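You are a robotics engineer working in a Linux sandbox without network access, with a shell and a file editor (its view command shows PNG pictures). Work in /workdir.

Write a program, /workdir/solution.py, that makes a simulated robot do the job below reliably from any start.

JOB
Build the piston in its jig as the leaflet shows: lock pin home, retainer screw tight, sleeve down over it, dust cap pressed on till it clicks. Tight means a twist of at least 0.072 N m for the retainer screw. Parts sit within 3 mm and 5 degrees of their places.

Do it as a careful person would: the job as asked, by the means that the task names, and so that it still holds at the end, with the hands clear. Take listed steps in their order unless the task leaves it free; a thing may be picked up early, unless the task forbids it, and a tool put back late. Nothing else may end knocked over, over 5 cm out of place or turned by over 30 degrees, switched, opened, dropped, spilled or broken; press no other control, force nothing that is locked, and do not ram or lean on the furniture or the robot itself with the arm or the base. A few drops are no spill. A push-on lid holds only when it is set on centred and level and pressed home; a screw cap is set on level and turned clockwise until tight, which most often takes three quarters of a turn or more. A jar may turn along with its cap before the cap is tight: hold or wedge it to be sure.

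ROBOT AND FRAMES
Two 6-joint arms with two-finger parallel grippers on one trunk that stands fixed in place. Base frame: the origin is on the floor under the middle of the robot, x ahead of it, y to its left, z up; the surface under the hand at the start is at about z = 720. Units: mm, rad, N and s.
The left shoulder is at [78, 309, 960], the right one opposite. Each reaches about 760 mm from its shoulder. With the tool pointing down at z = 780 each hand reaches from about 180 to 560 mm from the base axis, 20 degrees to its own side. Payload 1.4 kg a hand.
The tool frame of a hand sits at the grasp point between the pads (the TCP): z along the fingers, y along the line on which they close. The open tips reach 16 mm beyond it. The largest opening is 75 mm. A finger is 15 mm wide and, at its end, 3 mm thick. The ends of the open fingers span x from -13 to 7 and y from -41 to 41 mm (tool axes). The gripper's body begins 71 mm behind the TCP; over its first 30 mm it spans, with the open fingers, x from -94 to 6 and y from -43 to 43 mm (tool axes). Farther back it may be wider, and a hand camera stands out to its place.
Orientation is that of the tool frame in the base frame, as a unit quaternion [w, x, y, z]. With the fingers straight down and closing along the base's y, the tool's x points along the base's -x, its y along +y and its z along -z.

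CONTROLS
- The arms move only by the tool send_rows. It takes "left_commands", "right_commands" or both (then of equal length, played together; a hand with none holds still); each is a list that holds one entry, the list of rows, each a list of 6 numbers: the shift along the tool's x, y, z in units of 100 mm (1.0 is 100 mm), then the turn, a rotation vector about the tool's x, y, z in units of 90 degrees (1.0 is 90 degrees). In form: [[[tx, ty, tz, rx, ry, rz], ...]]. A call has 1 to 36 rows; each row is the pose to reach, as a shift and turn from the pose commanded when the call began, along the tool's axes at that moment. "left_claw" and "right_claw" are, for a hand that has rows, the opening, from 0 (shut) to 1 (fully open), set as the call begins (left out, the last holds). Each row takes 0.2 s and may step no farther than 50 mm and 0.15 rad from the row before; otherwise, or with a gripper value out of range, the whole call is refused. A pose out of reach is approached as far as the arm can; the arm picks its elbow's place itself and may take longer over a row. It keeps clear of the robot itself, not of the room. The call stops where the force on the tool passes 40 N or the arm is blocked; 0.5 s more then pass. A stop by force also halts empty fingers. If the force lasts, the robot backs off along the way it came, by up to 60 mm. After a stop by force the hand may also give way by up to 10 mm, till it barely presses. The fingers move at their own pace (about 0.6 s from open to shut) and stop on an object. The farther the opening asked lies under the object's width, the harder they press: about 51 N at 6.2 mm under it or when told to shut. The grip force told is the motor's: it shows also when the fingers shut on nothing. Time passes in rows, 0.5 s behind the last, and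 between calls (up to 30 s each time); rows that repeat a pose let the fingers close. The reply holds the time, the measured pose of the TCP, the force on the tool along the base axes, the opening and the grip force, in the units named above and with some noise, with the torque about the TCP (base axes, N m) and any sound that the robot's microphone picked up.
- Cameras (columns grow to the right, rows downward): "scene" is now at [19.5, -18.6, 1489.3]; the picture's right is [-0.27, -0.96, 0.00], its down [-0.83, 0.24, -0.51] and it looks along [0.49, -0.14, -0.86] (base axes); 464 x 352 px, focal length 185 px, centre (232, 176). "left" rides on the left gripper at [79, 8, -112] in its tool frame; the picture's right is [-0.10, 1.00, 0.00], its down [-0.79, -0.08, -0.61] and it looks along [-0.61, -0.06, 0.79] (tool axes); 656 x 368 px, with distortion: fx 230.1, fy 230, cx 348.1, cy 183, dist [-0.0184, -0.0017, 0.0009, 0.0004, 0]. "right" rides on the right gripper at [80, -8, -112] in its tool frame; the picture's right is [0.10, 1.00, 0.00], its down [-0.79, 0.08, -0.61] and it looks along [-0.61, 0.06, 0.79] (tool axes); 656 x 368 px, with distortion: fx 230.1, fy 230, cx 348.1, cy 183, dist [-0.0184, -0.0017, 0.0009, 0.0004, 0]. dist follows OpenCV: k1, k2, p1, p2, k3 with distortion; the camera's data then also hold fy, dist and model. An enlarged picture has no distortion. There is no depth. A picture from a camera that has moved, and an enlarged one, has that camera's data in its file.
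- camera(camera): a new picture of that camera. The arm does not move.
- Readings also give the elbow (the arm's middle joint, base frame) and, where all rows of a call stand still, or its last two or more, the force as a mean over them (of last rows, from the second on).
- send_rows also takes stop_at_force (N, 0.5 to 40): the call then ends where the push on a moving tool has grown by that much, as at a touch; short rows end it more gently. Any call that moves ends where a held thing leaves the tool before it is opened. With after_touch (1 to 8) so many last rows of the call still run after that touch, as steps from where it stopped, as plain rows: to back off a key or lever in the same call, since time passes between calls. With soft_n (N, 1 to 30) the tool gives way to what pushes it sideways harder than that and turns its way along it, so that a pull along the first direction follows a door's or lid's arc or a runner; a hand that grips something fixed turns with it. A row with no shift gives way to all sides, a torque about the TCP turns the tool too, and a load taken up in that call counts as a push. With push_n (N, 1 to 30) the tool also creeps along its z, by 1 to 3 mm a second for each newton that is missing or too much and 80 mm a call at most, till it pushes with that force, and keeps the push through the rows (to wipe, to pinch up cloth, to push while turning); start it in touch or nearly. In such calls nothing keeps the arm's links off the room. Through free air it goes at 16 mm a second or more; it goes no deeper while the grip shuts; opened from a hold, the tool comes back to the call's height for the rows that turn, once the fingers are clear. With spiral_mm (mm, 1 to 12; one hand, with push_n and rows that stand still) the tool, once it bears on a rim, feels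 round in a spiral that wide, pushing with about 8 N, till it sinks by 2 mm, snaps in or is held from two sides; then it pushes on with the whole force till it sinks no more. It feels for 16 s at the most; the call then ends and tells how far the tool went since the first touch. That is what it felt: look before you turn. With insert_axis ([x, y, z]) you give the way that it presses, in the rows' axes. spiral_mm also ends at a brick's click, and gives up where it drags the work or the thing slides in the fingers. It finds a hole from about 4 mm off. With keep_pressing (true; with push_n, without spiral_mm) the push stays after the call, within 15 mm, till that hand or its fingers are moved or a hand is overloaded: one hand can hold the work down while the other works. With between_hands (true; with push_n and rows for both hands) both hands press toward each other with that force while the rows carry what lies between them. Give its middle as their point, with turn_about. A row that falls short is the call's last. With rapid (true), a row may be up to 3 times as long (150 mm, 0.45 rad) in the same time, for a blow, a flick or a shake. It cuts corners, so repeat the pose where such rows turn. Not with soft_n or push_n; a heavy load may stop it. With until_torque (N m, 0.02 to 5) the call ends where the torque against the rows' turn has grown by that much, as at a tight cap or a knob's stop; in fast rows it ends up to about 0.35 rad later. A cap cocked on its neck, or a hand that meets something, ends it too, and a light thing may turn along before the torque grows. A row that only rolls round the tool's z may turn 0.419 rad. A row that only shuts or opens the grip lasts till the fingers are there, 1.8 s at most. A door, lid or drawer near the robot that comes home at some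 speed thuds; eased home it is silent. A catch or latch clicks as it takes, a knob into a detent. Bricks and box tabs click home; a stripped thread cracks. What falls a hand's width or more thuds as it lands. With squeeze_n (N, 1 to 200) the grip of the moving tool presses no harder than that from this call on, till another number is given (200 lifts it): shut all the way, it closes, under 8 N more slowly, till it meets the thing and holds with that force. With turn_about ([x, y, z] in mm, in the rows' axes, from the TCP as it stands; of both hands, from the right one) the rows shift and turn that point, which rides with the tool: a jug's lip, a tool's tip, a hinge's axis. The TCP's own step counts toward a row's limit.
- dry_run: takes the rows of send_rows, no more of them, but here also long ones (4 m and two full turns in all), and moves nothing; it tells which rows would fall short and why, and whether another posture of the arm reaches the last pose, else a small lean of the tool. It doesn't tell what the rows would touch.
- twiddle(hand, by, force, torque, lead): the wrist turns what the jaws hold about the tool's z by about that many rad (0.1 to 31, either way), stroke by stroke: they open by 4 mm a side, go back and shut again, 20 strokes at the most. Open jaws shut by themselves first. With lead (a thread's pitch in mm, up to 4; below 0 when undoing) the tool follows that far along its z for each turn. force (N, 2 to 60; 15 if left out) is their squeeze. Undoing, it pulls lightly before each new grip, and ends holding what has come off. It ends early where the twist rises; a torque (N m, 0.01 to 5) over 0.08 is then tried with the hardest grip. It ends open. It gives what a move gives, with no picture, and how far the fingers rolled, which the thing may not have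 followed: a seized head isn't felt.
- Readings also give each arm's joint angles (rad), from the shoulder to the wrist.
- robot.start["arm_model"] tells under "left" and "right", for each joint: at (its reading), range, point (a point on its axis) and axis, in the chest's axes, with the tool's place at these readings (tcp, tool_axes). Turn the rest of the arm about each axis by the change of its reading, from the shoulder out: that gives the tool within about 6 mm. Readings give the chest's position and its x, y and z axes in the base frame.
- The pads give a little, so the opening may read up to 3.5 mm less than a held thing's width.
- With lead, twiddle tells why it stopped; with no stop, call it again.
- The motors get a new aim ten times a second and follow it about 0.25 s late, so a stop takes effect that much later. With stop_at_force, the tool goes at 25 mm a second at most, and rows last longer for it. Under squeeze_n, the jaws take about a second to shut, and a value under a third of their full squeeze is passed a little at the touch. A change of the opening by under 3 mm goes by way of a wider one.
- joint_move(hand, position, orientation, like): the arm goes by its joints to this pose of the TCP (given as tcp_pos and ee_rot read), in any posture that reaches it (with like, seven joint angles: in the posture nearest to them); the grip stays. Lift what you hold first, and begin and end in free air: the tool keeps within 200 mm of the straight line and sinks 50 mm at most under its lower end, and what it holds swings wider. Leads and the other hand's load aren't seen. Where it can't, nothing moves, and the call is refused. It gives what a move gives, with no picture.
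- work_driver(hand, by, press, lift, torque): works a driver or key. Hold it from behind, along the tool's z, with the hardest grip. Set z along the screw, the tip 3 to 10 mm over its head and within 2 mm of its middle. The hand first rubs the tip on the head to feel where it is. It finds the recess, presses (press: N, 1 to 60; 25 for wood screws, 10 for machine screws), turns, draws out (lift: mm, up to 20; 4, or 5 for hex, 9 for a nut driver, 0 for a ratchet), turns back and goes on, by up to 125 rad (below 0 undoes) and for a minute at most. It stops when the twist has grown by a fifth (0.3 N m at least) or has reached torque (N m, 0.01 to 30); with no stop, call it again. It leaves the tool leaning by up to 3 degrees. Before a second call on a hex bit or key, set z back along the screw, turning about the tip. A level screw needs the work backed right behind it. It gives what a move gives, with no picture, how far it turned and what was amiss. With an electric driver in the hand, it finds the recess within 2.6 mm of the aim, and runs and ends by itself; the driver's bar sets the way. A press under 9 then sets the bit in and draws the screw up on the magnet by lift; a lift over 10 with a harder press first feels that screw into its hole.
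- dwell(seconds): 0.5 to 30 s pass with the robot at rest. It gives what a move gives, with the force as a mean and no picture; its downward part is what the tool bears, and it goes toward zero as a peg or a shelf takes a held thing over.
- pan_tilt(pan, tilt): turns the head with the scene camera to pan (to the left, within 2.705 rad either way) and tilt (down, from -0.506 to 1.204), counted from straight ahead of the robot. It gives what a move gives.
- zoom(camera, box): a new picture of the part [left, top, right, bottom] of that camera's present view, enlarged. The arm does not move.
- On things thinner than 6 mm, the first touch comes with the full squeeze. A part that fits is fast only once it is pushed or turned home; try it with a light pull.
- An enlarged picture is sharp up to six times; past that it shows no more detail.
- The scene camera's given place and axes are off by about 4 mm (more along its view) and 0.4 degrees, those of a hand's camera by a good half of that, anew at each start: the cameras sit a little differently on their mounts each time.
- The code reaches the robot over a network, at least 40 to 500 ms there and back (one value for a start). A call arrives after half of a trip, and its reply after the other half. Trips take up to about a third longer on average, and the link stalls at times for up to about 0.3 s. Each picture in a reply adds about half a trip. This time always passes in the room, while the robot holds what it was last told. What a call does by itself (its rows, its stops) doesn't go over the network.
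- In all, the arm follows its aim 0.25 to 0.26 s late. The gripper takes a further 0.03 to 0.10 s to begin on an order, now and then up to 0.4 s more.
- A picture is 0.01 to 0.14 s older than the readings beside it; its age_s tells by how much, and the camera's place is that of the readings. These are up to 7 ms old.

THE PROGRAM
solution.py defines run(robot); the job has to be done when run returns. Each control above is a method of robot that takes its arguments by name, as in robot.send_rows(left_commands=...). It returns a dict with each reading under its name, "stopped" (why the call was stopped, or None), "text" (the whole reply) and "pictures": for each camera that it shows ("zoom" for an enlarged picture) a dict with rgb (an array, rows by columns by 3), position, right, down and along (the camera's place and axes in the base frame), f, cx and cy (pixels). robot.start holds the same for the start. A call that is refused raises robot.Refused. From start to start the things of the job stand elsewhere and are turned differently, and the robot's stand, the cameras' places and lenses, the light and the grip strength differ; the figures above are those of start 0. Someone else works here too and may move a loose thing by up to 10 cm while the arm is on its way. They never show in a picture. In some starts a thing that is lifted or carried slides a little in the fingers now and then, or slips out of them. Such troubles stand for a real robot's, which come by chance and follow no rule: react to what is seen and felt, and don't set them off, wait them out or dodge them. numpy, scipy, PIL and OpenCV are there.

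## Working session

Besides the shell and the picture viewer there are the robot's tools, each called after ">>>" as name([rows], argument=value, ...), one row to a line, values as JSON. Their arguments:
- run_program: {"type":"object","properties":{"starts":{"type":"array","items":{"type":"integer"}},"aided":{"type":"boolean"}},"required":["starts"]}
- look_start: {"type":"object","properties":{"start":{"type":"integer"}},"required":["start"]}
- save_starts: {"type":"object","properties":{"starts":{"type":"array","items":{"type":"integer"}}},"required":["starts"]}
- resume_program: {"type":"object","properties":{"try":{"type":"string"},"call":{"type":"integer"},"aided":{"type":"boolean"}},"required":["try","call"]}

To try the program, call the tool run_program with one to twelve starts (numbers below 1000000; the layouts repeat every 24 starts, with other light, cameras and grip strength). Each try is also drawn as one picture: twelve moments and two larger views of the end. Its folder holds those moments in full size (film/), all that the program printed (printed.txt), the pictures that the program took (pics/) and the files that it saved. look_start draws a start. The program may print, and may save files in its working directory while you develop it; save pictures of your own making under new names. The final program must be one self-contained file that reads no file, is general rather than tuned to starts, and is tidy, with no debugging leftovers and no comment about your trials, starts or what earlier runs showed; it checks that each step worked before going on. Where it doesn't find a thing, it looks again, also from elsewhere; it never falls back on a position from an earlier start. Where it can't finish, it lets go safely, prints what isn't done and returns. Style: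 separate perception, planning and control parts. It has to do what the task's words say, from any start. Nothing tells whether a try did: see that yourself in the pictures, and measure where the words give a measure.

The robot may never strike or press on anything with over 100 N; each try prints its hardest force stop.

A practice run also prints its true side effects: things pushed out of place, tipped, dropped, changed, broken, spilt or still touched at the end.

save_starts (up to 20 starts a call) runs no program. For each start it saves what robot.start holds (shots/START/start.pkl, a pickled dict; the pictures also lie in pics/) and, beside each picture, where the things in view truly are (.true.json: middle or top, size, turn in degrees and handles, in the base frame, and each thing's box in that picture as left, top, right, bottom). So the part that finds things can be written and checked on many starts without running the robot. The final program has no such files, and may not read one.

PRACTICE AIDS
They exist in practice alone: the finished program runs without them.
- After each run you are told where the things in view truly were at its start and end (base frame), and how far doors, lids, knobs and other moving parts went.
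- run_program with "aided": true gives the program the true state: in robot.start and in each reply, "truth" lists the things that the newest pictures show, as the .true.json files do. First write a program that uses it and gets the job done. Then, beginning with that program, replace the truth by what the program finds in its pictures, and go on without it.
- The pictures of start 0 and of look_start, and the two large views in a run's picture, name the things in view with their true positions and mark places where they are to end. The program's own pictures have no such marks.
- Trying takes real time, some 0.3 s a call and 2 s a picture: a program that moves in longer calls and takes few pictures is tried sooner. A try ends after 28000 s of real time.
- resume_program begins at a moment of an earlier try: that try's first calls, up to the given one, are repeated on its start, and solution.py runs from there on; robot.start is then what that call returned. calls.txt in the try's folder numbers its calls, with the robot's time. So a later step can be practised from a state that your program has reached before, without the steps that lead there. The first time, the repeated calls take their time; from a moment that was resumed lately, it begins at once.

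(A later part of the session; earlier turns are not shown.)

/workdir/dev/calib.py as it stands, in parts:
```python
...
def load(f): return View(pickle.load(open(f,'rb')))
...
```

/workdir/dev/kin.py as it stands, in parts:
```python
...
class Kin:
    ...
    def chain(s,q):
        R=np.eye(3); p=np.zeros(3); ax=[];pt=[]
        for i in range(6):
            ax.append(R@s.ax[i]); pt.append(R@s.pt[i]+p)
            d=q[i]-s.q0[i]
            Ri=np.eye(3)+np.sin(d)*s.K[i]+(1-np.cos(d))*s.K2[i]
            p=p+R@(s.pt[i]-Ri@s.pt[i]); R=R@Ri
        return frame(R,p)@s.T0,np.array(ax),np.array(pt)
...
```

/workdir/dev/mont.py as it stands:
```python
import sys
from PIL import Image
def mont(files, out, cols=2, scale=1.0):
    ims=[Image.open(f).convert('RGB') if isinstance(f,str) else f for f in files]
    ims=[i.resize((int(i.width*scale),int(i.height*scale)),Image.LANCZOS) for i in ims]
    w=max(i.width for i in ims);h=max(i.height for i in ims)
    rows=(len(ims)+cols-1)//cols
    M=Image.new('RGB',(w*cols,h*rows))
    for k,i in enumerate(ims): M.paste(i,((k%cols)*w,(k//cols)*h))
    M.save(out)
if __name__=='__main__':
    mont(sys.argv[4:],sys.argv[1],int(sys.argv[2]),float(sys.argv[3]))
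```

```bash
cd /workdir/dev; cat calib.py a8.py; cat ../solution.py; ls ../runs ../runs/012_start1 ../shots/0 ../shots/0/pics; cat ../shots/0/pics/000_scene.true.json
```

```text
"""bundle fit of shape parameters and per-view poses"""
from vis import *
from scipy.optimize import least_squares
import pickle
from PIL import Image
from mont import mont
def load(f): return View(pickle.load(open(f,'rb')))
def bundle(make,par,free,views,Ts,reaches=(8,6,4,3,2,2),psig=3.):
    par=dict(par); Ts=list(Ts); p0=dict(par)
    for reach in reaches:
        sh=make(par); obs=[]
        for v,T in zip(views,Ts):
            i,P,uv,n,W=v.outline(sh,T,all=True); off,g=v.seek(uv[i],n[i],reach)
            obs.append((i,uv[i]+off[:,None]*n[i],n[i],W[i]*g/(g+0.04)))
        def res(sh,k,T):
            v=views[k]; i,m,n,w=obs[k]; M=inv(v.pose)@T
            return ((m-v.pix(apply(M,sh.edges(inv(M)[:3,3])[0][i])))*n).sum(1)
        for it in range(3):
            sh=make(par); shs=[make({**par,f:par[f]+0.01}) for f in free]
            N=len(free)+6*len(views); H=np.eye(N)*1e-6; b=np.zeros(N)
            for j,f in enumerate(free): H[j,j]+=1/psig**2; b[j]+=(p0[f]-par[f])/psig**2
            rms=[]
            for k,T in enumerate(Ts):
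                r=res(sh,k,T); J=np.zeros((len(r),N))
                for j,s in enumerate(shs): J[:,j]=-(res(s,k,T)-r)/0.01
                for j in range(6):
                    e=np.zeros(6); e[j]=0.01 if j<3 else 1e-4; J[:,len(free)+6*k+j]=-(res(sh,k,T@twist(e))-r)/e[j]
                w=obs[k][3]/(1+(r/(0.35*reach))**2)**2
                H+=J.T@(J*w[:,None]); b+=J.T@(w*r); rms.append(np.mean(np.abs(r)<1))
            x=np.linalg.solve(H,b)
            for j,f in enumerate(free): par[f]+=x[j]
            Ts=[T@twist(x[len(free)+6*k:len(free)+6*k+6]) for k,T in enumerate(Ts)]
    sd=np.sqrt(np.diag(np.linalg.inv(H)))
    print(' '.join(f"{f}={par[f]:.2f}({sd[j]:.2f})" for j,f in enumerate(free))); print('inl',np.round(rms,2))
    return par,Ts
def shared(make,par,free,views,T,reaches=(10,8,6,4,3,3,2.5,2.5),psig=2.,tsig=(10,10,10,.1,.1,.1),shift=1.0):
    par=dict(par); p0=dict(par); S=np.zeros((len(views),2)); T0=T
    for reach in reaches:
        sh=make(par); obs=[]
        for k,v in enumerate(views):
            i,P,uv,n,W=v.outline(sh,T,all=True); uv=uv+S[k]
            off,g=v.seek(uv[i],n[i],reach) if len(i) else (np.zeros(0),np.zeros(0))
            obs.append((i,uv[i]+off[:,None]*n[i],n[i],W[i]*g/(g+0.04)))
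        def res(sh,k,T):
            v=views[k]; i,m,n,w=obs[k]; M=inv(v.pose)@T
            return ((m-S[k]-v.pix(apply(M,sh.edges(inv(M)[:3,3])[0][i])))*n).sum(1)
        for it in range(3):
            sh=make(par); shs=[make({**par,f:par[f]+0.01}) for f in free]; F=len(free)
            N=F+6+2*len(views); H=np.diag(1/np.r_[[psig]*F,tsig,[shift]*(2*len(views))]**2)
            b=H@np.r_[[p0[f]-par[f] for f in free],-untwist(inv(T0)@T),-S.ravel()]; rms=[]
            for k in range(len(views)):
                r=res(sh,k,T); J=np.zeros((len(r),N))
                for j,s in enumerate(shs): J[:,j]=-(res(s,k,T)-r)/0.01
                for j in range(6):
                    e=np.zeros(6); e[j]=0.01 if j<3 else 1e-4; J[:,F+j]=-(res(sh,k,T@twist(e))-r)/e[j]
                J[:,F+6+2*k:F+8+2*k]=obs[k][2]
                w=obs[k][3]/(1+(r/(0.35*reach))**2)**2*0.3
                H+=J.T@(J*w[:,None]); b+=J.T@(w*r); rms.append(np.mean(np.abs(r)<1))
            x=np.linalg.solve(H,b)
            for j,f in enumerate(free): par[f]+=x[j]
            T=T@twist(x[F:F+6]); S+=x[F+6:].reshape(-1,2)
    sd=np.sqrt(np.diag(np.linalg.inv(H)))
    print(' '.join(f"{f}={par[f]:.2f}({sd[j]:.2f})" for j,f in enumerate(free))); print('inl',np.round(rms,2),'shift',np.abs(S).max().round(1),'T',T[:3,3].round(2),T[:3,2].round(3))
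    for v,s in zip(views,S): v.c=v.c+s
    return par,T
def posed(run,tag,J):
    import glob
    from jigm import jig,JP
    sh=jig(JP); T0=frame(p=J); out=[]
    for f in sorted(glob.glob(f'../runs/{run}/{tag}_*_jig.pkl')):
        v=load(f); r=slide(v,sh,[frame(rotvec(v.pose[:3,2]*a),T0[:3,3]) for a in np.radians([-6,-3,0,3,6])],70)
        if not r: continue
        T,q,H=fit([v],sh,r[0][1],reaches=(14,12,10,8,6,4,3,2,2))
        if q<0.8 or len(v.outline(sh,T)[0])<300: continue
        p=load(f.replace('_jig','')); p.pose=T0@inv(T)@p.pose; out.append(p)
    return out
from calib import *; from parts import *
np.set_printoptions(precision=2,suppress=True,linewidth=190)
J={1:[580,-200,720],7:[530,-150,720],3:[530,50,720]}; ims=[]
def go(run,tag,make,par,free,poses,**k):
    vs=posed(f'012_start{run}',tag,J[run]); print(tag,len(vs)); sh=make(par)
    best=max(((np.mean([fit([v],sh,T,sigma=(1e-3,)*6,reaches=(3,))[1] for v in vs]),i,T) for i,T in enumerate([fit(vs,sh,T,sigma=(5,5,5,.2,.2,.2),reaches=(14,12,10,8,6,4))[0] for T in poses])))
    print(best[0]); par,T=shared(make,par,free,vs,best[2],**k)
    for v in vs[:3]: ims.append(Image.fromarray(draw(v,make(par),T,1.6,crop=True)))
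    return par,T
def lying(c,az,tilt,roll,mid):
    R=rotvec([0,0,az])@rotvec([0,tilt,0])@rotvec([0,0,roll]); return frame(R,np.array(c)-R@[0,0,mid])
D=np.radians
go(1,'rod',rod,RP,list(RP),[lying([452,-198,736],D(a),D(75),0,-27) for a in range(-100,-60,8)])
go(1,'pin',pin,PP,[k for k in PP if k!='tl'],[lying([430,-258,729],D(a),D(96),0,17) for a in (150,157,164)])
go(3,'seal',seal,SP,['r','ri','h','hr','fl'],[frame(p=[458,-172,742])],tsig=(5,5,5,.005,.005,.005))
go(3,'retainer',retainer,TP,['r','h','ring','hr','r0','z0'],[frame(p=[469,-251,741])],tsig=(5,5,5,.005,.005,.005))
go(3,'cap',cap,CP,['r','z0','z1','kr','kz','kc'],[frame(p=[627,117,720])],tsig=(5,5,5,.005,.005,.005))
go(7,'sleeve',sleeve,VP,['r','fr','h','ri','fz'],[frame(p=[395,-154,720])],tsig=(5,5,5,.005,.005,.005))
go(7,'screw',screw,WP,list(WP),[frame(p=[459,-54,732])],tsig=(5,5,5,.005,.005,.005),shift=2)
mont([i.resize((260,int(260*i.height/i.width))) if i.width>i.height else i.resize((int(260*i.width/i.height),260)) for i in ims],'/tmp/a.png',6)
import sys; sys.path.insert(0,'/workdir/dev')
from ex import *
D=np.radians
def run(robot):
    e=Ex(robot)
    home={h:frame(down(0),[260,y,980]) for h,y in (("left",430),("right",-430))}
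    for h in home: e.jm(h,home[h])
    tr={t["name"]:t for t in robot.camera(camera="scene")["truth"]}
    pickle.dump(tr,open("truth.pkl","wb"))
    drv=np.array(tr["electric cross screwdriver"]["centre"]); J=np.array([drv[0]-69,drv[1]+250,760])
    rng=np.random.default_rng(1)
    e.cam("scene","scene"); e.zoom("s_jig","scene",J,85)
    todo={(649,-450):["piston rod","lock pin"],(599,-400):["flanged sleeve","retainer screw"],(599,-200):["dust cap","cup seal","cup retainer","electric cross screwdriver"]}[tuple(int(x) for x in drv[:2])]
    for name in todo:
        P=np.array(tr[name]["centre"]) if name in tr else np.array([459,-54,728.]); tag=name.split()[-1]
        for h in ("right","left"):
          n=0
          for tries in range(3000):
            if n>=(5 if h=="right" else 3): break
            base=np.array([60,300 if h=="left" else -300]); a0=np.arctan2(*(P[:2]-base)[::-1])
            R=down(a0+rng.uniform(-1.8,1.8),rng.uniform(0,1.1),a0+rng.uniform(-1.5,1.5))
            d=rng.uniform(60,130)+(80 if tag=="screwdriver" else 0); at=np.array([rng.uniform(-10,40),rng.uniform(-.4,.4)*(d+110),d])
            if tag=="screwdriver": P=drv-[0,0,40]
            T=frame(R,P-R@at); j=(J-T[:3,3])@R; c=(np.r_[j,1]@inv(e.mount[h]).T)[:3]
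            if c[2]<100 or abs(c[0]/c[2])>1.0 or not -0.5<c[1]/c[2]<0.0: continue
            pts=np.array([[0,40,16],[0,-40,16],[-94,0,-71],[90,0,-110],[0,0,-100]])@R.T+T[:3,3]
            if pts[:,2].min()<825 or np.linalg.norm(pts[:,:2]-drv[:2],axis=1).min()<90 or pts[:,0].max()>J[0]+120: continue
            q,err=e.K[h].ik(T,[0,0.3,1.5,1.2,1.57,0],60); lim=e.K[h].lim
            if err>0.1 or (q<lim[:,0]+0.08).any() or (q>lim[:,1]-0.08).any() or q[2]<0.25: continue
            e.jrows(h,q,hold=2); e.jrows(h,fq(e,h),hold=4)
            e.zoom(f"{tag}_{h}{n}_jig",h,J,100); e.zoom(f"{tag}_{h}{n}",h,P,{"screwdriver":140,"screw":30}.get(tag,62))
            n+=1
          if n: e.jm(h,home[h])
    if drv[0]>640:
        for k,R in enumerate([rotvec([0,-0.6,0])@rotvec([np.pi/2*0.99,0,0])@down(np.pi/2*x) for x in (0,1,-1)]):
            T=frame(R,[380,0,1000]); q,err=e.K["right"].ik(T,[0,0.3,1.5,1.2,1.57,0],200); print(q,err)
            e.jrows("right",q,hold=2); e.cam("scene","scene"); z=e.zoom(f"grip{k}","scene",e.T("right")[:3,3]-70*e.T("right")[:3,2],150); pickle.dump(e.T("right"),open(f"gripT{k}.pkl","wb"))
def fq(e,h): return e.K[h].ik(e.T(h),e.q(h))[0]
../runs:
002_start1
003_start1
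005_start4
006_start4
007_start10
007_start4
007_start6
008_start4
009_start4
010_start4
011_start4
012_start1
012_start3
012_start7

../runs/012_start1:
calls.txt
film
film.png
grip0.pkl
grip0.png
grip1.pkl
grip1.png
grip2.pkl
grip2.png
gripT0.pkl
gripT1.pkl
gripT2.pkl
pics
pin_left0.pkl
pin_left0.png
pin_left0_jig.pkl
pin_left0_jig.png
pin_left1.pkl
pin_left1.png
pin_left1_jig.pkl
pin_left1_jig.png
pin_left2.pkl
pin_left2.png
pin_left2_jig.pkl
pin_left2_jig.png
pin_right0.pkl
pin_right0.png
pin_right0_jig.pkl
pin_right0_jig.png
pin_right1.pkl
pin_right1.png
pin_right1_jig.pkl
pin_right1_jig.png
pin_right2.pkl
pin_right2.png
pin_right2_jig.pkl
pin_right2_jig.png
pin_right3.pkl
pin_right3.png
pin_right3_jig.pkl
pin_right3_jig.png
pin_right4.pkl
pin_right4.png
pin_right4_jig.pkl
pin_right4_jig.png
printed.txt
rod_left0.pkl
rod_left0.png
rod_left0_jig.pkl
rod_left0_jig.png
rod_left1.pkl
rod_left1.png
rod_left1_jig.pkl
rod_left1_jig.png
rod_left2.pkl
rod_left2.png
rod_left2_jig.pkl
rod_left2_jig.png
rod_right0.pkl
rod_right0.png
rod_right0_jig.pkl
rod_right0_jig.png
rod_right1.pkl
rod_right1.png
rod_right1_jig.pkl
rod_right1_jig.png
rod_right2.pkl
rod_right2.png
rod_right2_jig.pkl
rod_right2_jig.png
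rod_right3.pkl
rod_right3.png
rod_right3_jig.pkl
rod_right3_jig.png
rod_right4.pkl
rod_right4.png
rod_right4_jig.pkl
rod_right4_jig.png
s_jig.pkl
s_jig.png
scene.pkl
scene.png
solution.py
truth.pkl

../shots/0:
pics
start.pkl

../shots/0/pics:
000_left.json
000_left.png
000_left.true.json
000_right.json
000_right.png
000_right.true.json
000_scene.json
000_scene.png
000_scene.true.json
{"time_s": 0.0, "things": [{"name": "piston rod", "centre": [392.0, -110.0, 741.0], "size": [47.0, 47.0, 78.0], "yaw": 134.0, "tilt": 86, "foot_top_z": [715.0, 768.0], "box": [221, 179, 235, 196]}, {"name": "lock pin", "centre": [450.0, 129.0, 729.0], "size": [22.0, 80.0, 22.0], "yaw": -172.0, "tilt": 6, "foot_top_z": [714.0, 744.0], "box": [166, 186, 184, 195]}, {"name": "cup seal", "centre": [421.0, -346.0, 745.0], "size": [49.0, 49.0, 7.0], "yaw": -57.0, "tilt": 0, "foot_top_z": [742.0, 749.0], "box": [272, 164, 281, 172]}, {"name": "cup retainer", "centre": [465.0, -413.0, 745.0], "size": [44.0, 44.0, 8.0], "yaw": -57.0, "tilt": 0, "foot_top_z": [741.0, 749.0], "box": [280, 154, 290, 162]}, {"name": "flanged sleeve", "centre": [620.0, 140.0, 746.0], "size": [59.0, 59.0, 52.0], "yaw": -94.0, "tilt": 0, "foot_top_z": [720.0, 772.0], "box": [160, 151, 175, 167]}, {"name": "retainer screw", "centre": [528.0, -54.0, 728.0], "size": [9.0, 9.0, 16.0], "yaw": 20.0, "tilt": 0, "foot_top_z": [720.0, 735.0]}, {"name": "dust cap", "centre": [557.0, 221.0, 730.0], "size": [59.0, 58.0, 19.0], "yaw": 96.0, "tilt": 0, "foot_top_z": [720.0, 739.0], "box": [147, 171, 160, 181]}, {"name": "white seal board", "centre": [435.0, -367.0, 733.0], "size": [190.0, 90.0, 26.0], "yaw": -57.0, "tilt": 0, "foot_top_z": [720.0, 746.0], "box": [259, 151, 296, 186]}, {"name": "electric cross screwdriver", "centre": [599.0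, -400.0, 879.0], "size": [42.0, 42.0, 134.0], "yaw": -90.0, "tilt": 0, "foot_top_z": [812.0, 946.0], "box": [270, 120, 282, 131]}, {"name": "way bar (green end pushed in: it drives in; red: o", "centre": [594.0, -400.0, 828.0], "moves": "slides", "axis": [-1.0, 0.0, -0.01], "now": 5.0, "shut_open": [-5.0, 5.0]}, {"name": "piston fork", "centre": [580.0, 50.0, 758.0], "size": [72.0, 72.0, 76.0], "yaw": -90.0, "tilt": 0, "foot_top_z": [720.0, 796.0], "box": [180, 152, 197, 172]}]}
```

View /workdir/start0/pics/000_scene.png

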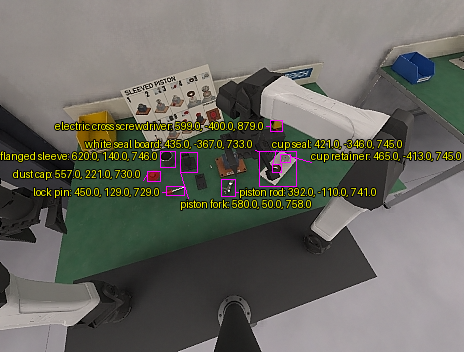

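```bash
cd /workdir/dev; cat mont.py; R=../runs; python3 mont.py /tmp/a.png 3 0.6 $R/012_start1/rod_right0.png $R/012_start1/rod_right1.png $R/012_start1/pin_right0.png $R/012_start3/seal_right0.png $R/012_start3/retainer_right1.png $R/012_start3/cap_left0.png $R/012_start7/sleeve_right0.png $R/012_start7/screw_right0.png $R/012_start1/rod_right0_jig.png  $R/012_start3/screwdriver_right0.png $R/012_start3/screwdriver_right1.png $R/012_start3/screwdriver_right2.png; ls $R/012_start3 | tr '\n' ' '; ls $R/006_start4 $R/005_start4 $R/002_start1 $R/003_start1| tr '\n' ' '
```

```text
import sys
from PIL import Image
def mont(files, out, cols=2, scale=1.0):
    ims=[Image.open(f).convert('RGB') if isinstance(f,str) else f for f in files]
    ims=[i.resize((int(i.width*scale),int(i.height*scale)),Image.LANCZOS) for i in ims]
    w=max(i.width for i in ims);h=max(i.height for i in ims)
    rows=(len(ims)+cols-1)//cols
    M=Image.new('RGB',(w*cols,h*rows))
    for k,i in enumerate(ims): M.paste(i,((k%cols)*w,(k//cols)*h))
    M.save(out)
if __name__=='__main__':
    mont(sys.argv[4:],sys.argv[1],int(sys.argv[2]),float(sys.argv[3]))
calls.txt cap_left0.pkl cap_left0.png cap_left0_jig.pkl cap_left0_jig.png cap_left1.pkl cap_left1.png cap_left1_jig.pkl cap_left1_jig.png cap_left2.pkl cap_left2.png cap_left2_jig.pkl cap_left2_jig.png cap_right0.pkl cap_right0.png cap_right0_jig.pkl cap_right0_jig.png film film.png pics printed.txt retainer_left0.pkl retainer_left0.png retainer_left0_jig.pkl retainer_left0_jig.png retainer_right0.pkl retainer_right0.png retainer_right0_jig.pkl retainer_right0_jig.png retainer_right1.pkl retainer_right1.png retainer_right1_jig.pkl retainer_right1_jig.png retainer_right2.pkl retainer_right2.png retainer_right2_jig.pkl retainer_right2_jig.png retainer_right3.pkl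 retainer_right3.png retainer_right3_jig.pkl retainer_right3_jig.png retainer_right4.pkl retainer_right4.png retainer_right4_jig.pkl retainer_right4_jig.png s_jig.pkl s_jig.png scene.pkl scene.png screwdriver_left0.pkl screwdriver_left0.png screwdriver_left0_jig.pkl screwdriver_left0_jig.png screwdriver_left1.pkl screwdriver_left1.png screwdriver_left1_jig.pkl screwdriver_left1_jig.png screwdriver_left2.pkl screwdriver_left2.png screwdriver_left2_jig.pkl screwdriver_left2_jig.png screwdriver_right0.pkl screwdriver_right0.png screwdriver_right0_jig.pkl screwdriver_right0_jig.png screwdriver_right1.pkl screwdriver_right1.png screwdriver_right1_jig.pkl screwdriver_right1_jig.png screwdriver_right2.pkl screwdriver_right2.png screwdriver_right2_jig.pkl screwdriver_right2_jig.png screwdriver_right3.pkl screwdriver_right3.png screwdriver_right3_jig.pkl screwdriver_right3_jig.png screwdriver_right4.pkl screwdriver_right4.png screwdriver_right4_jig.pkl screwdriver_right4_jig.png seal_left0.pkl seal_left0.png seal_left0_jig.pkl seal_left0_jig.png seal_left1.pkl seal_left1.png seal_left1_jig.pkl seal_left1_jig.png seal_left2.pkl seal_left2.png seal_left2_jig.pkl seal_left2_jig.png seal_right0.pkl seal_right0.png seal_right0_jig.pkl seal_right0_jig.png seal_right1.pkl seal_right1.png seal_right1_jig.pkl seal_right1_jig.png seal_right2.pkl seal_right2.png seal_right2_jig.pkl seal_right2_jig.png seal_right3.pkl seal_right3.png seal_right3_jig.pkl seal_right3_jig.png seal_right4.pkl seal_right4.png seal_right4_jig.pkl seal_right4_jig.png solution.py truth.pkl ../runs/002_start1: pics  ../runs/003_start1: calls.txt film film.png jig.png leaf.png leafa.png leafb.png leafc.png leafd.png p1.png p2.png parts.png pics printed.txt solution.py  ../runs/005_start4: calls.txt film film.png pics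 printed.txt solution.py  ../runs/006_start4: board_a.pkl board_a.png board_b.pkl board_b.png calls.txt cap_a.pkl cap_a.png drv_a.pkl drv_a.png film film.png fork_a.pkl fork_a.png jig_b.pkl jig_b.png jig_c.pkl jig_c.png jig_e.pkl jig_e.png log.pkl pics pin_a.pkl pin_a.png printed.txt rest_a.pkl rest_a.png rod_a.pkl rod_a.png s_board.pkl s_board.png s_drv.pkl s_drv.png s_drvtop.pkl s_drvtop.png s_fork.pkl s_fork.png s_jig.pkl s_jig.png s_rod.pkl s_rod.png scene.pkl scene.png screw_a.pkl screw_a.png sleeve_a.pkl sleeve_a.png solution.py 
```

View /tmp/a.png

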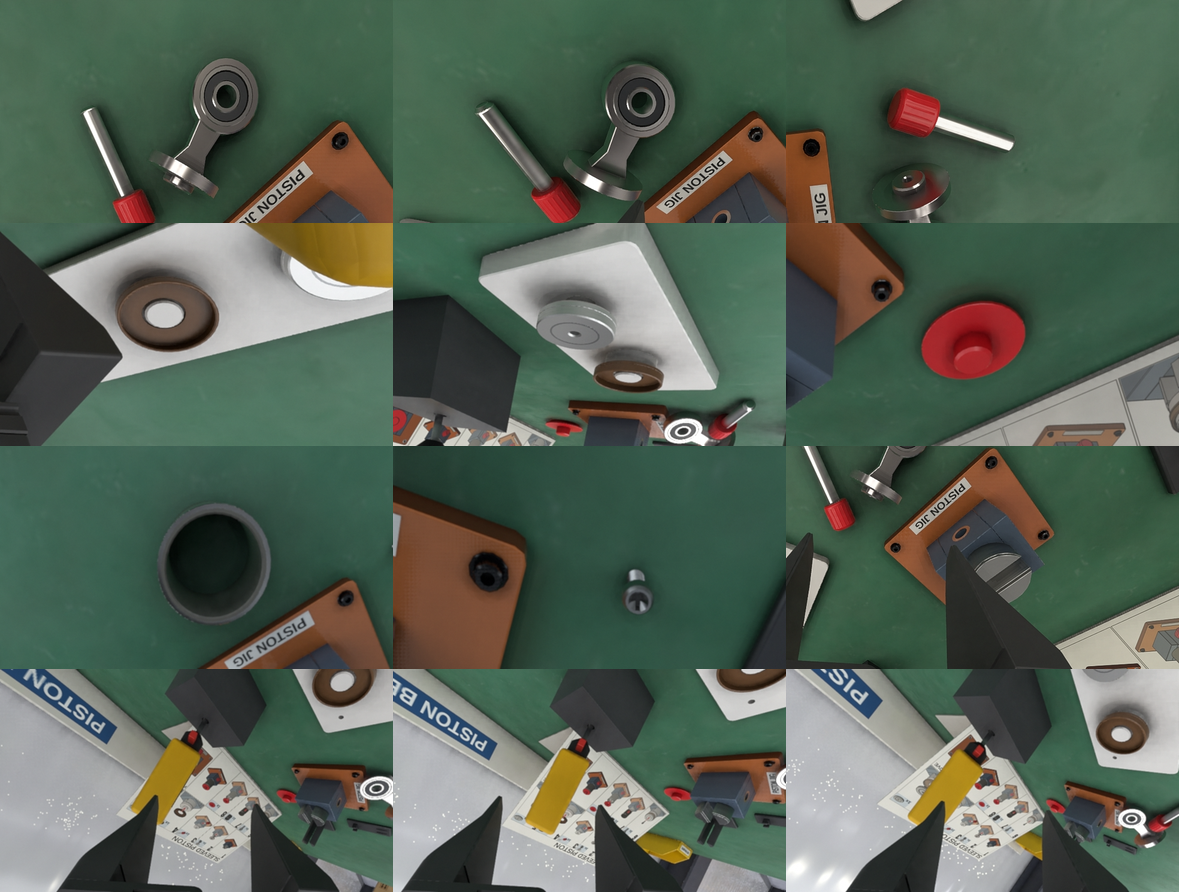

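```bash
cd /workdir/dev; R=../runs; python3 mont.py /tmp/b.png 2 1.0 $R/003_start1/leafa.png $R/003_start1/leafb.png $R/003_start1/leafc.png $R/003_start1/leafd.png;  python3 mont.py /tmp/c.png 2 1.0 $R/006_start4/drv_a.png $R/006_start4/s_drv.png $R/006_start4/s_drvtop.png $R/006_start4/board_a.png $R/006_start4/rest_a.png $R/006_start4/fork_a.png
```

```text
(no output)
```

View /tmp/b.png

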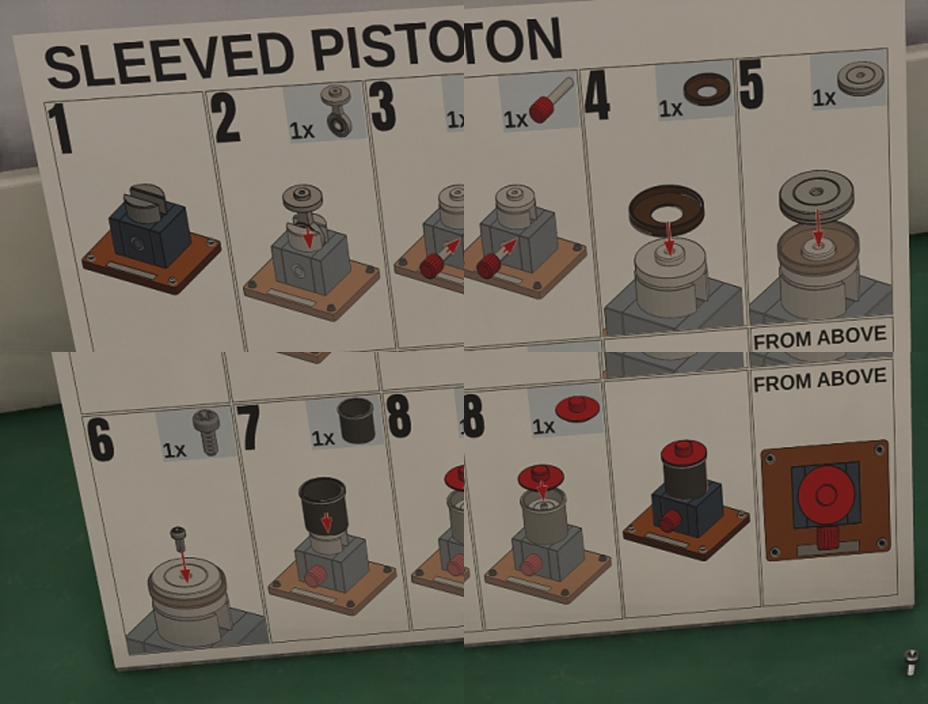

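View /tmp/c.png

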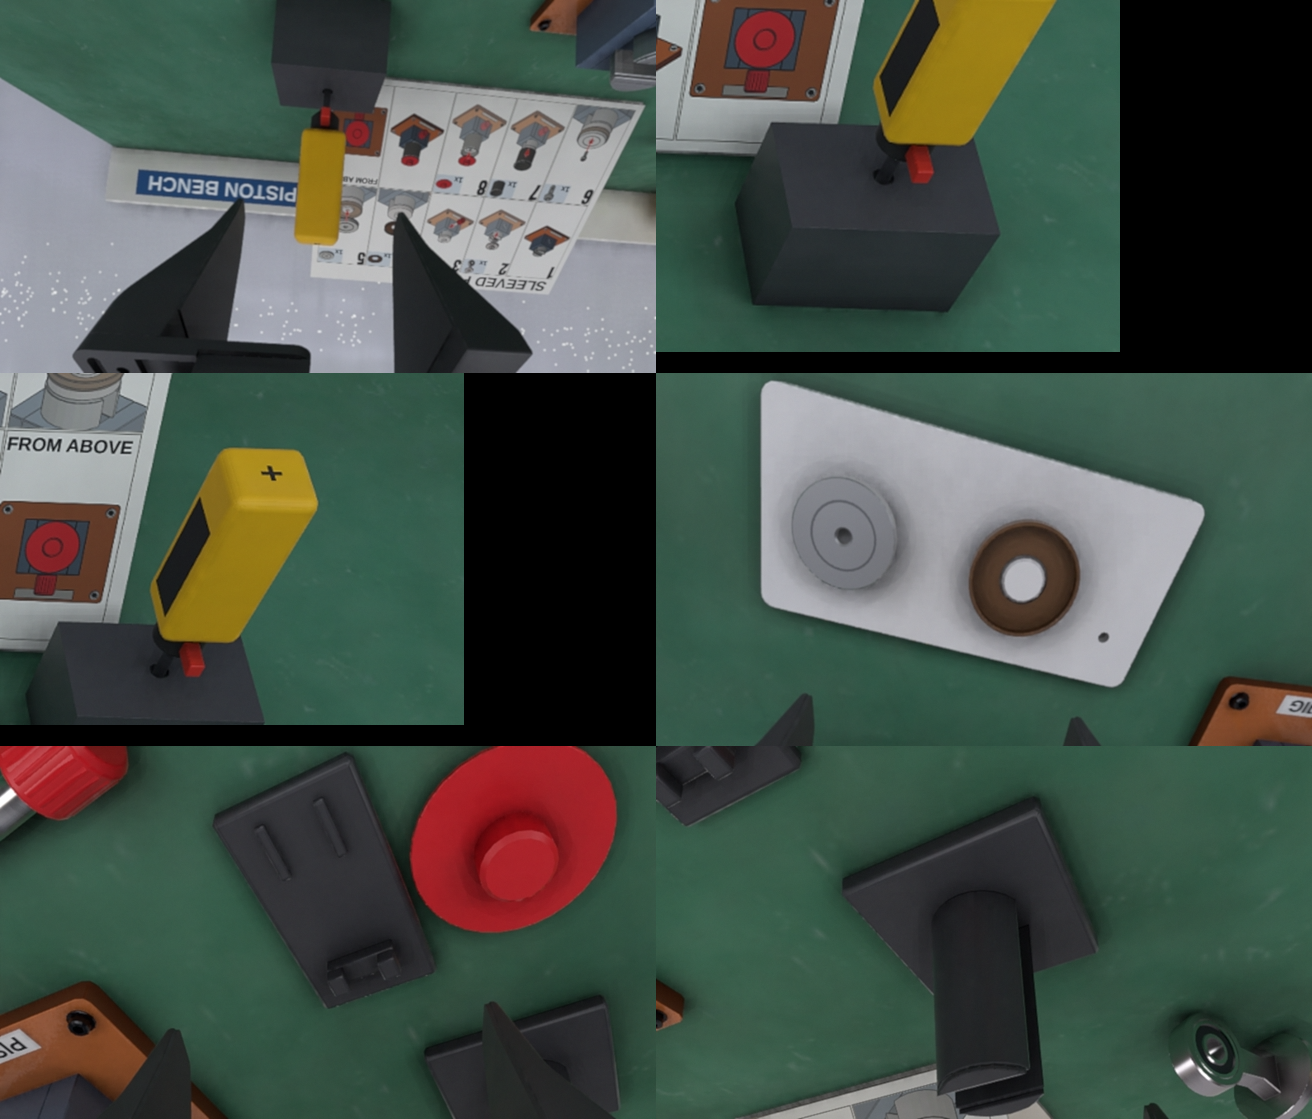

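```bash
cd /workdir/dev; cat > t1.py <<'E'
import pickle
from kin import *
np.set_printoptions(precision=3,suppress=True,linewidth=170)
s=pickle.load(open('../shots/4/start.pkl','rb'))
print([k for k in s])
for h in ('left','right'):
    K=Kin(s,h); print(h,K.lim.T); print(s['arm_model'][h].keys())
    T,ax,pt=K.chain(np.array([0,0,np.pi/2,np.pi/2,np.pi/2,0])); print(T); print(np.c_[ax,pt])
    T,ax,pt=K.chain(np.array([0,0,0,0,np.pi/2,0])); print(T); print(np.c_[ax,pt])
print(s['arm_model']['right'])
print(s['pictures']['right'].keys())
E
python3 t1.py; cat ../runs/011_start4/solution.py; head -c 1500 ../runs/011_start4/calls.txt
```

```text
['stopped', 'text', 'clock', 'left_tcp_pos', 'left_ee_rot', 'left_force', 'left_moment', 'left_gripper_width', 'left_grip_force', 'left_joint angles', 'left_elbow', 'right_tcp_pos', 'right_ee_rot', 'right_force', 'right_moment', 'right_gripper_width', 'right_grip_force', 'right_joint angles', 'right_elbow', 'chest position', 'chest axes', 'head pan, tilt', 'pictures', 'arm_model']
left [[-2.583 -1.536  0.035 -1.536  0.035 -2.059]
 [ 3.019  2.059  3.054  1.536  3.107  2.059]]
dict_keys(['at', 'range', 'point', 'axis', 'slides', 'tcp', 'tool_axes'])
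[[  -1.       0.       0.     280.978]
 [   0.       1.      -0.     299.999]
 [  -0.      -0.      -1.    1043.672]
 [   0.       0.       0.       1.   ]]
[[   0.       0.      -1.      60.     300.     919.1  ]
 [   0.       1.       0.      80.     299.944  960.   ]
 [   0.       1.       0.      80.049  299.959 1223.954]
 [   0.       1.      -0.     325.019  299.914 1283.974]
 [   1.      -0.       0.     364.538  299.944 1209.995]
 [  -0.       0.       1.     324.977  300.004 1174.673]]
[[   1.       0.      -0.      64.07 ]
 [  -0.       1.      -0.     300.003]
 [   0.       0.       1.    1709.225]
 [   0.       0.       0.       1.   ]]
[[   0.       0.      -1.      60.     300.     919.1  ]
 [   0.       1.       0.      80.     299.944  960.   ]
 [   0.       1.       0.      80.049  299.959 1223.954]
 [   0.       1.       0.      20.029  299.92  1468.923]
 [  -1.       0.      -0.     -19.49   299.951 1542.902]
 [   0.       0.      -1.      20.071  300.009 1578.223]]
right [[-2.583 -1.536  0.035 -1.536  0.035 -2.059]
 [ 3.019  2.059  3.054  1.536  3.107  2.059]]
dict_keys(['at', 'range', 'point', 'axis', 'slides', 'tcp', 'tool_axes'])
[[  -1.       0.       0.     280.999]
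 [   0.       1.       0.    -299.925]
 [  -0.       0.      -1.    1043.739]
 [   0.       0.       0.       1.   ]]
[[   0.       0.       1.      60.    -300.     919.1  ]
 [  -0.       1.       0.      79.97  -299.989  960.   ]
 [  -0.       1.       0.      79.967 -299.931 1223.999]
 [  -0.       1.       0.     324.947 -299.954 1284.066]
 [  -1.      -0.      -0.     364.499 -299.992 1210.025]
 [   0.       0.      -1.     325.018 -299.968 1174.766]]
[[   1.      -0.      -0.      63.847]
 [   0.       1.       0.    -299.933]
 [   0.      -0.       1.    1709.306]
 [   0.       0.       0.       1.   ]]
[[   0.       0.       1.      60.    -300.     919.1  ]
 [  -0.       1.       0.      79.97  -299.989  960.   ]
 [  -0.       1.       0.      79.967 -299.931 1223.999]
 [  -0.       1.      -0.      19.9   -299.966 1468.979]
 [   1.       0.       0.     -19.652 -300.008 1543.02 ]
 [  -0.       0.       1.      19.828 -299.98  1578.279]]
{'at': [-0.51348, 0.11013, 0.0, 1.54427, 1.48615, 1.57394, -0.50231], 'range': [[-2.58309, 3.01942], [-1.53589, 2.05949], [0.0, 0.0], [0.03491, 3.05433], [-1.53589, 1.53589], [0.03491, 3.10669], [-2.05949, 2.05949]], 'point': [[60.0, -300.0, -40.9], [77.4, -309.8, 0.0], [77.4, -309.8, 0.0], [102.7, -324.0, 262.4], [319.7, -446.4, 301.8], [354.2, -465.9, 227.8], [319.8, -446.6, 192.5]], 'axis': [[0.0, 0.0, 1.0], [0.4912, 0.8711, 0.0], [0.0, 0.0, 0.0], [0.4912, 0.8711, 0.0], [0.4912, 0.8711, 0.0], [-0.8711, 0.4912, -0.0011], [-0.0005, -0.0033, -1.0]], 'slides': [False, False, False, False, False, False, False], 'tcp': [275.7, -446.5, 61.5], 'tool_axes': [[-0.9999, 0.0112, 0.0005], [0.0112, 0.9999, -0.0033], [-0.0005, -0.0033, -1.0]]}
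dict_keys(['position', 'right', 'down', 'along', 'f', 'cx', 'cy', 'fy', 'dist', 'model', 'age_s', 'rgb'])
import sys; sys.path.insert(0,'/workdir/dev')
from ex import *
D=np.radians
def fused(K,T,q):
    q0=q.copy(); W=np.array([10,10,10,1500,1500,1500.])
    for i in range(3):
        A,J=K.jac(q); e=np.r_[T[:3,3]-A[:3,3],logrot(T[:3,:3]@A[:3,:3].T)]*W; J=J*W[:,None]
        q=q+np.linalg.solve(J.T@J+np.eye(6)*1500**2,J.T@e+1500**2*(q0-q))
    return q
def run(robot):
    e=Ex(robot); h="right"; K=e.K[h]
    T=frame(down(0.3,0.4,0.3),[530,-120,860]); e.jm(h,T); q0,_=K.ik(T,e.q(h))
    rq=lambda: fused(K,e.T(h),e.q(h))
    w=D([0.25,1.3,0.8,0.7,0.75,0.65])
    e.call("dwell",seconds=1)
    for j in (3,4,2,1,0):
        q=rq(); e.jrows(h,q,hold=1); q=rq(); out=[]
        for a in np.arange(0.6,2.6,0.12):
            qc=q.copy(); qc[j]+=a*w[j]; e.rows(h,[K.fk(qc)]); out.append(np.degrees(rq()-q)[j])
        print("stair",j,np.degrees(w[j])*0.12,np.array(out))
        for n in (1,2):
          out=[]
          for a in (0.9,1.1,1.1,1.3,1.3,1.5,1.5,1.8,1.8,-0.9,-1.1,-1.1,-1.3,-1.3,-1.5,-1.5,-1.8,-1.8):
            q=rq(); qc=q.copy(); qc[j]+=a*w[j]; e.rows(h,[K.fk(qc)]*n+[K.fk(q)]); out.append(np.degrees(rq()-q)[j])
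          print("pulse",j,n,np.array(out))
    for up,nr in ((12,3),(12,6),(25,6)):
      for rep in range(5):
        qu,_=K.ik(frame(T[:3,:3],T[:3,3]+[0,0,up]),q0); s=np.sign(q0-qu)
        e.rows(h,[K.fk(q0+(qu-q0)*t-s*w) for t in (0.5,1,1)]+[K.fk(qu+(q0-qu)*t+s*w) for t in np.linspace(0,1,nr+1)])
        print("ilc",up,nr,np.degrees(q0-qu),np.degrees(rq()-q0),e.T(h)[:3,3]-T[:3,3])
    e.save()
1 1.5 s joint_move
2 3.2 s dwell
3 4.4 s send_rows
4 5.3 s send_rows
5 6.3 s send_rows
6 7.2 s send_rows
7 8.1 s send_rows
8 9.1 s send_rows
9 10.1 s send_rows
10 11.2 s send_rows
11 12.2 s send_rows
12 13.2 s send_rows
13 14.1 s send_rows
14 15.0 s send_rows
15 16.0 s send_rows
16 16.9 s send_rows
17 17.9 s send_rows
18 18.9 s send_rows
19 20.0 s send_rows
20 21.0 s send_rows
21 22.1 s send_rows
22 23.3 s send_rows
23 24.4 s send_rows
24 25.6 s send_rows
25 26.7 s send_rows
26 27.9 s send_rows
27 29.0 s send_rows
28 30.1 s send_rows
29 31.2 s send_rows
30 32.4 s send_rows
31 33.5 s send_rows
32 34.6 s send_rows
33 35.8 s send_rows
34 36.9 s send_rows
35 38.1 s send_rows
36 39.2 s send_rows
37 40.3 s send_rows
38 41.5 s send_rows
39 42.8 s send_rows
40 44.1 s send_rows
41 45.5 s send_rows
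42 46.9 s send_rows
43 48.2 s send_rows
44 49.5 s send_rows
45 50.9 s send_rows
46 52.2 s send_rows
47 53.6 s send_rows
48 54.9 s send_rows
49 56.2 s send_rows
50 57.6 s send_rows
51 59.0 s send_rows
52 60.3 s send_rows
53 61.6 s send_rows
54 63.0 s send_rows
55 64.4 s send_rows
56 65.7 s send_rows
57 66.8 s send_rows
58 67.8 s send_rows
59 68.7 s send_rows
60 69.6 s send_rows
61 70.7 s send_rows
62 71.6 s send_rows
63 72.5 s send_rows
64 73.5 s send_rows
65 74.4 s send_rows
66 75.4 s send_rows
67 76.3 s send_rows
68 77.2 s send_rows
69 78.2 s send_rows
70 79.1 s send_rows
71 80.0 s send_rows
72 81.0 s send_rows
73 81.9 s send_rows
74 82.8 s send_rows
75 84.0 s send_rows
76 85.1 s send_rows
```

```bash
cd /workdir/dev; cat a4.py; python3 - <<'E'
import json,glob
for s in range(12):
    t=json.load(open(f'/workdir/shots/{s}/pics/000_scene.true.json'))['things']
    print(s,' | '.join(f"{x['name'].split()[-1][:6]} {x['centre'][0]:.0f},{x['centre'][1]:.0f} y{x.get('yaw',0):.0f} t{x.get('tilt',0)}" for x in t if 'bar' not in x['name']))
E
```

```text
from calib import *; from ex import campose
import sys
np.set_printoptions(precision=2,suppress=True,linewidth=190)
DG=np.array([1,1,1,57.3,57.3,57.3])
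D=pickle.load(open('a3.pkl','rb'))
MT={'left':twist(np.array([79.53,7.75,-111.89,-28.46,-31.38,91.79])/DG),'right':twist(np.array([79.49,-7.7,-111.3,-30.58,-27.73,81.12])/DG)}
JJ={'4':[531,-100,720],'10':[481,0,720],'6':[481,-100,720]}
def adj(T):
    R=T[:3,:3]; A=np.zeros((6,6)); A[:3,:3]=R; A[3:,3:]=R; A[:3,3:]=skew(T[:3,3])@R; return A
G=[(r,h) for r in JJ for h in MT]
prev={}
for d in D:
    K=d['K']; d['M']=MT[d['hand']]
    d['qq'],e=K.ik(d['pose']@inv(d['M']),d['p']['q'])
    g=(d['run'],d['hand']); d['dir']=np.sign(d['qq']-prev.get(g,d['qq'])); prev[g]=d['qq']
    T,ax,pt=K.chain(d['qq'])
    # gravity torque of a unit mass at the hand, at j5 and at elbow
    def tq(P,n): return np.array([np.cross(P-pt[i],[0,0,-1])@ax[i]*(i<n) for i in range(6)])/1000
    d['g1']=tq(apply(T,[-35,0,-110]),6); d['g2']=tq(pt[3],3); d['g3']=tq(pt[2],2)
def solve(feat,show=True):
    # linearised: jig-frame error twist
    names={}; rows=[]
    x={}
    for it in range(3):
        rows=[]
        for d in D:
            g=(d['run'],d['hand']); F=feat(d,g)
            dq=sum(x.get(k,0)*v for k,v in F.items())
            Mx=np.array([x.get((g,'m',i),0) for i in range(6)]); Jx=np.array([x.get((d['run'],'J',i),0) for i in range(6)])
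            T,ax,pt=d['K'].chain(d['qq']+dq); C=T@d['M']@twist(Mx)
            Jp=frame(p=JJ[d['run']])@twist(Jx); sc=x.get('scale',0)
            Cm=d['C'].copy(); Cm[:3,3]*=1+sc
            r=untwist(Cm@inv(inv(Jp)@C))
            Jq=adj(inv(Jp))@np.vstack([np.cross(pt,ax).T,ax.T])
            cols={k:Jq@v for k,v in F.items()}
            A=adj(inv(Jp)@C)
            for i in range(6): cols[(g,'m',i)]=A[:,i]
            for i in (0,1,5): cols[(d['run'],'J',i)]=-np.eye(6)[i]
            cols['scale']=-np.r_[d['C'][:3,3],0,0,0]
            Cv=np.linalg.inv(d['H'])*1+np.diag([.2,.2,.2,.001,.001,.001])**2
            rows.append((cols,r,np.linalg.cholesky(np.linalg.inv(Cv)).T))
            for k in cols: names.setdefault(k,len(names))
        A=np.zeros((6*len(rows),len(names))); b=np.zeros(6*len(rows))
        for n,(cols,r,W) in enumerate(rows):
            for k,v in cols.items(): A[6*n:6*n+6,names[k]]=W@v
            b[6*n:6*n+6]=W@r
        sg=np.array([0.1 if k=='scale' else ([2.5]*3+[.005]*3)[k[2]] if k[1]=='m' else (3 if k[2]<3 else .002) if k[1]=='J' else 0.06 for k in names])
        x0=np.array([x.get(k,0) for k in names])
        dx=np.linalg.solve(A.T@A+np.diag(1/sg**2),A.T@b-x0/sg**2)
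        x={k:x0[i]+dx[i] for k,i in names.items()}
    R=np.array([r[1] for r in rows]); print('rms',R.std(0)*DG,'chi',b.std(),'scale',x['scale'])
    return x,R
I=np.eye(6)
def off(d,g): return {(g,'o',i):I[i] for i in range(6)}
def grav(d,g): return {('G','g1',i):I[i]*d['g1'][i] for i in range(1,6)}|{('G','g2',i):I[i]*d['g2'][i] for i in (1,2)}
def gravg(d,g): return {(g,'g1',i):I[i]*d['g1'][i] for i in range(1,6)}
def back(d,g): return {('G','b',i):I[i]*d['dir'][i] for i in range(6)}
def sgn(d,g): return {('G','s',i):I[i]*np.tanh(d['g1'][i]/0.01) for i in range(3,6)}
def lin(d,g): return {(g,'l',i):I[i]*(d['qq'][i]-[0,.8,1,1,1.57,0][i]) for i in range(6)}
def sinc(d,g): return {(g,'c',i):I[i]*np.cos(d['qq'][i]) for i in range(6)}|{(g,'s',i):I[i]*np.sin(d['qq'][i]) for i in range(6)}
if __name__=='__main__':
  for fs in ([off],[off,grav],[off,back],[off,grav,back],[off,grav,back,sgn],[off,grav,lin],[off,grav,back,lin],[off,grav,back,sgn,sinc]):
    print([f.__name__ for f in fs])
    x,R=solve(lambda d,g:{k:v for f in fs for k,v in f(d,g).items()})
    print({k[1:]:round(float(np.degrees(v)),2) for k,v in x.items() if k[0]=='G'})
    if len(fs) in (3,) and grav in fs:
        for g in G: print(g,np.degrees([x[(g,'o',i)] for i in range(6)]),np.array([x[(g,'m',i)] for i in range(6)])*DG,np.degrees([x.get((g,'l',i),0) for i in range(6)]))
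        print([[round(x[(r,'J',i)],2) for i in (0,1,5)] for r in JJ])
0 rod 392,-110 y134 t86 | pin 450,129 y-172 t6 | seal 421,-346 y-57 t0 | retain 465,-413 y-57 t0 | sleeve 620,140 y-94 t0 | screw 528,-54 y20 t0 | cap 557,221 y96 t0 | board 435,-367 y-57 t0 | screwd 599,-400 y-90 t0 | fork 580,50 y-90 t0
1 rod 452,-198 y14 t75 | pin 430,-258 y67 t6 | seal 465,-397 y-69 t0 | retain 493,-472 y-69 t0 | sleeve 462,113 y-157 t0 | cap 430,-25 y72 t0 | board 474,-420 y-69 t0 | screwd 649,-450 y-90 t0
2 rod 633,-2 y125 t86 | pin 550,127 y91 t6 | seal 412,-380 y-120 t0 | retain 372,-449 y-120 t0 | sleeve 540,279 y-120 t0 | screw 427,-265 y-9 t0 | cap 248,-12 y-77 t0 | screwd 549,-400 y-90 t0 | board 400,-401 y-120 t0 | shaft 550,-400 y0 t0 | fork 530,50 y-90 t0
3 rod 428,29 y-142 t81 | pin 393,-13 y160 t10 | seal 458,-172 y-82 t0 | retain 469,-251 y-82 t0 | sleeve 315,54 y95 t0 | screw 298,-9 y-170 t0 | cap 627,117 y-73 t0 | board 461,-196 y-82 t0 | screwd 599,-200 y-90 t0 | shaft 600,-200 y0 t0 | fork 580,250 y-90 t0
4 rod 714,178 y-143 t86 | pin 397,-10 y-172 t6 | seal 416,-287 y-97 t0 | retain 407,-366 y-97 t0 | sleeve 473,316 y-46 t0 | screw 522,-408 y131 t0 | cap 468,115 y26 t0 | board 413,-312 y-97 t0 | screwd 599,-350 y-90 t0 | shaft 600,-350 y0 t0
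5 rod 572,-141 y-155 t86 | pin 378,-38 y-34 t15 | seal 424,-391 y-67 t0 | retain 455,-465 y-67 t0 | sleeve 395,120 y153 t0 | screw 301,-193 y20 t0 | cap 573,170 y-87 t0 | screwd 549,-400 y-90 t0 | board 434,-414 y-67 t0 | fork 530,50 y-90 t0
6 rod 519,-216 y-5 t86 | pin 343,-70 y22 t6 | seal 295,-239 y-87 t0 | retain 300,-319 y-87 t0 | sleeve 327,184 y-169 t0 | cap 570,197 y-14 t0 | board 297,-264 y-87 t0 | screwd 549,-350 y-90 t0 | shaft 550,-350 y0 t0 | fork 530,100 y-90 t0
7 rod 502,196 y-1 t86 | pin 640,-88 y-47 t6 | seal 429,-375 y-117 t0 | retain 392,-446 y-117 t0 | sleeve 395,-154 y-60 t0 | screw 459,-54 y104 t0 | cap 295,48 y-81 t0 | board 417,-398 y-117 t0 | screwd 599,-400 y-90 t0
8 rod 411,-120 y59 t86 | pin 279,3 y-142 t6 | seal 491,-382 y-104 t0 | retain 471,-460 y-104 t0 | sleeve 607,-59 y-84 t0 | cap 344,227 y65 t0 | board 484,-407 y-104 t0 | fork 580,50 y-90 t0 | screwd 599,-400 y-90 t0 | shaft 600,-400 y0 t0
9 rod 288,-153 y-171 t86 | pin 618,-252 y0 t6 | seal 397,-331 y-123 t0 | retain 353,-398 y-123 t0 | sleeve 476,73 y-77 t0 | screw 406,-43 y14 t0 | cap 622,143 y71 t0 | board 383,-352 y-123 t0 | screwd 599,-400 y-90 t0 | shaft 600,-400 y0 t0 | fork 580,50 y-90 t0
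10 rod 246,124 y-7 t86 | pin 568,-62 y-8 t6 | seal 399,-215 y-108 t0 | retain 373,-291 y-108 t0 | sleeve 363,294 y-127 t0 | cap 646,360 y134 t0 | fork 530,200 y-90 t0 | screwd 549,-250 y-90 t0 | board 391,-239 y-108 t0 | shaft 550,-250 y0 t0
11 rod 577,287 y178 t86 | pin 588,-103 y20 t6 | seal 438,-317 y-54 t0 | retain 485,-382 y-54 t0 | sleeve 541,208 y-81 t0 | screw 484,-209 y-90 t0 | cap 361,222 y54 t0 | board 453,-338 y-54 t0 | screwd 599,-350 y-90 t0 | shaft 600,-350 y0 t0
```

```bash
cd /workdir/dev; R=../runs; python3 mont.py /tmp/b.png 3 1.0 $R/012_start1/grip0.png $R/012_start1/grip1.png $R/012_start1/grip2.png; python3 mont.py /tmp/c.png 2 1.0 $R/007_start4/right_z10.png $R/007_start4/right_z6.png $R/007_start4/right_z3.png $R/007_start4/right_z0.png; tail -8 $R/011_start4/printed.txt
```

```text
  File "/workdir/dev/ex.py", line 21, in call
    r=getattr(s.r,name)(**k)
           ~~~~~~~~~~~~^^
Refused: row 1 steps farther than a row can; nothing moved
```

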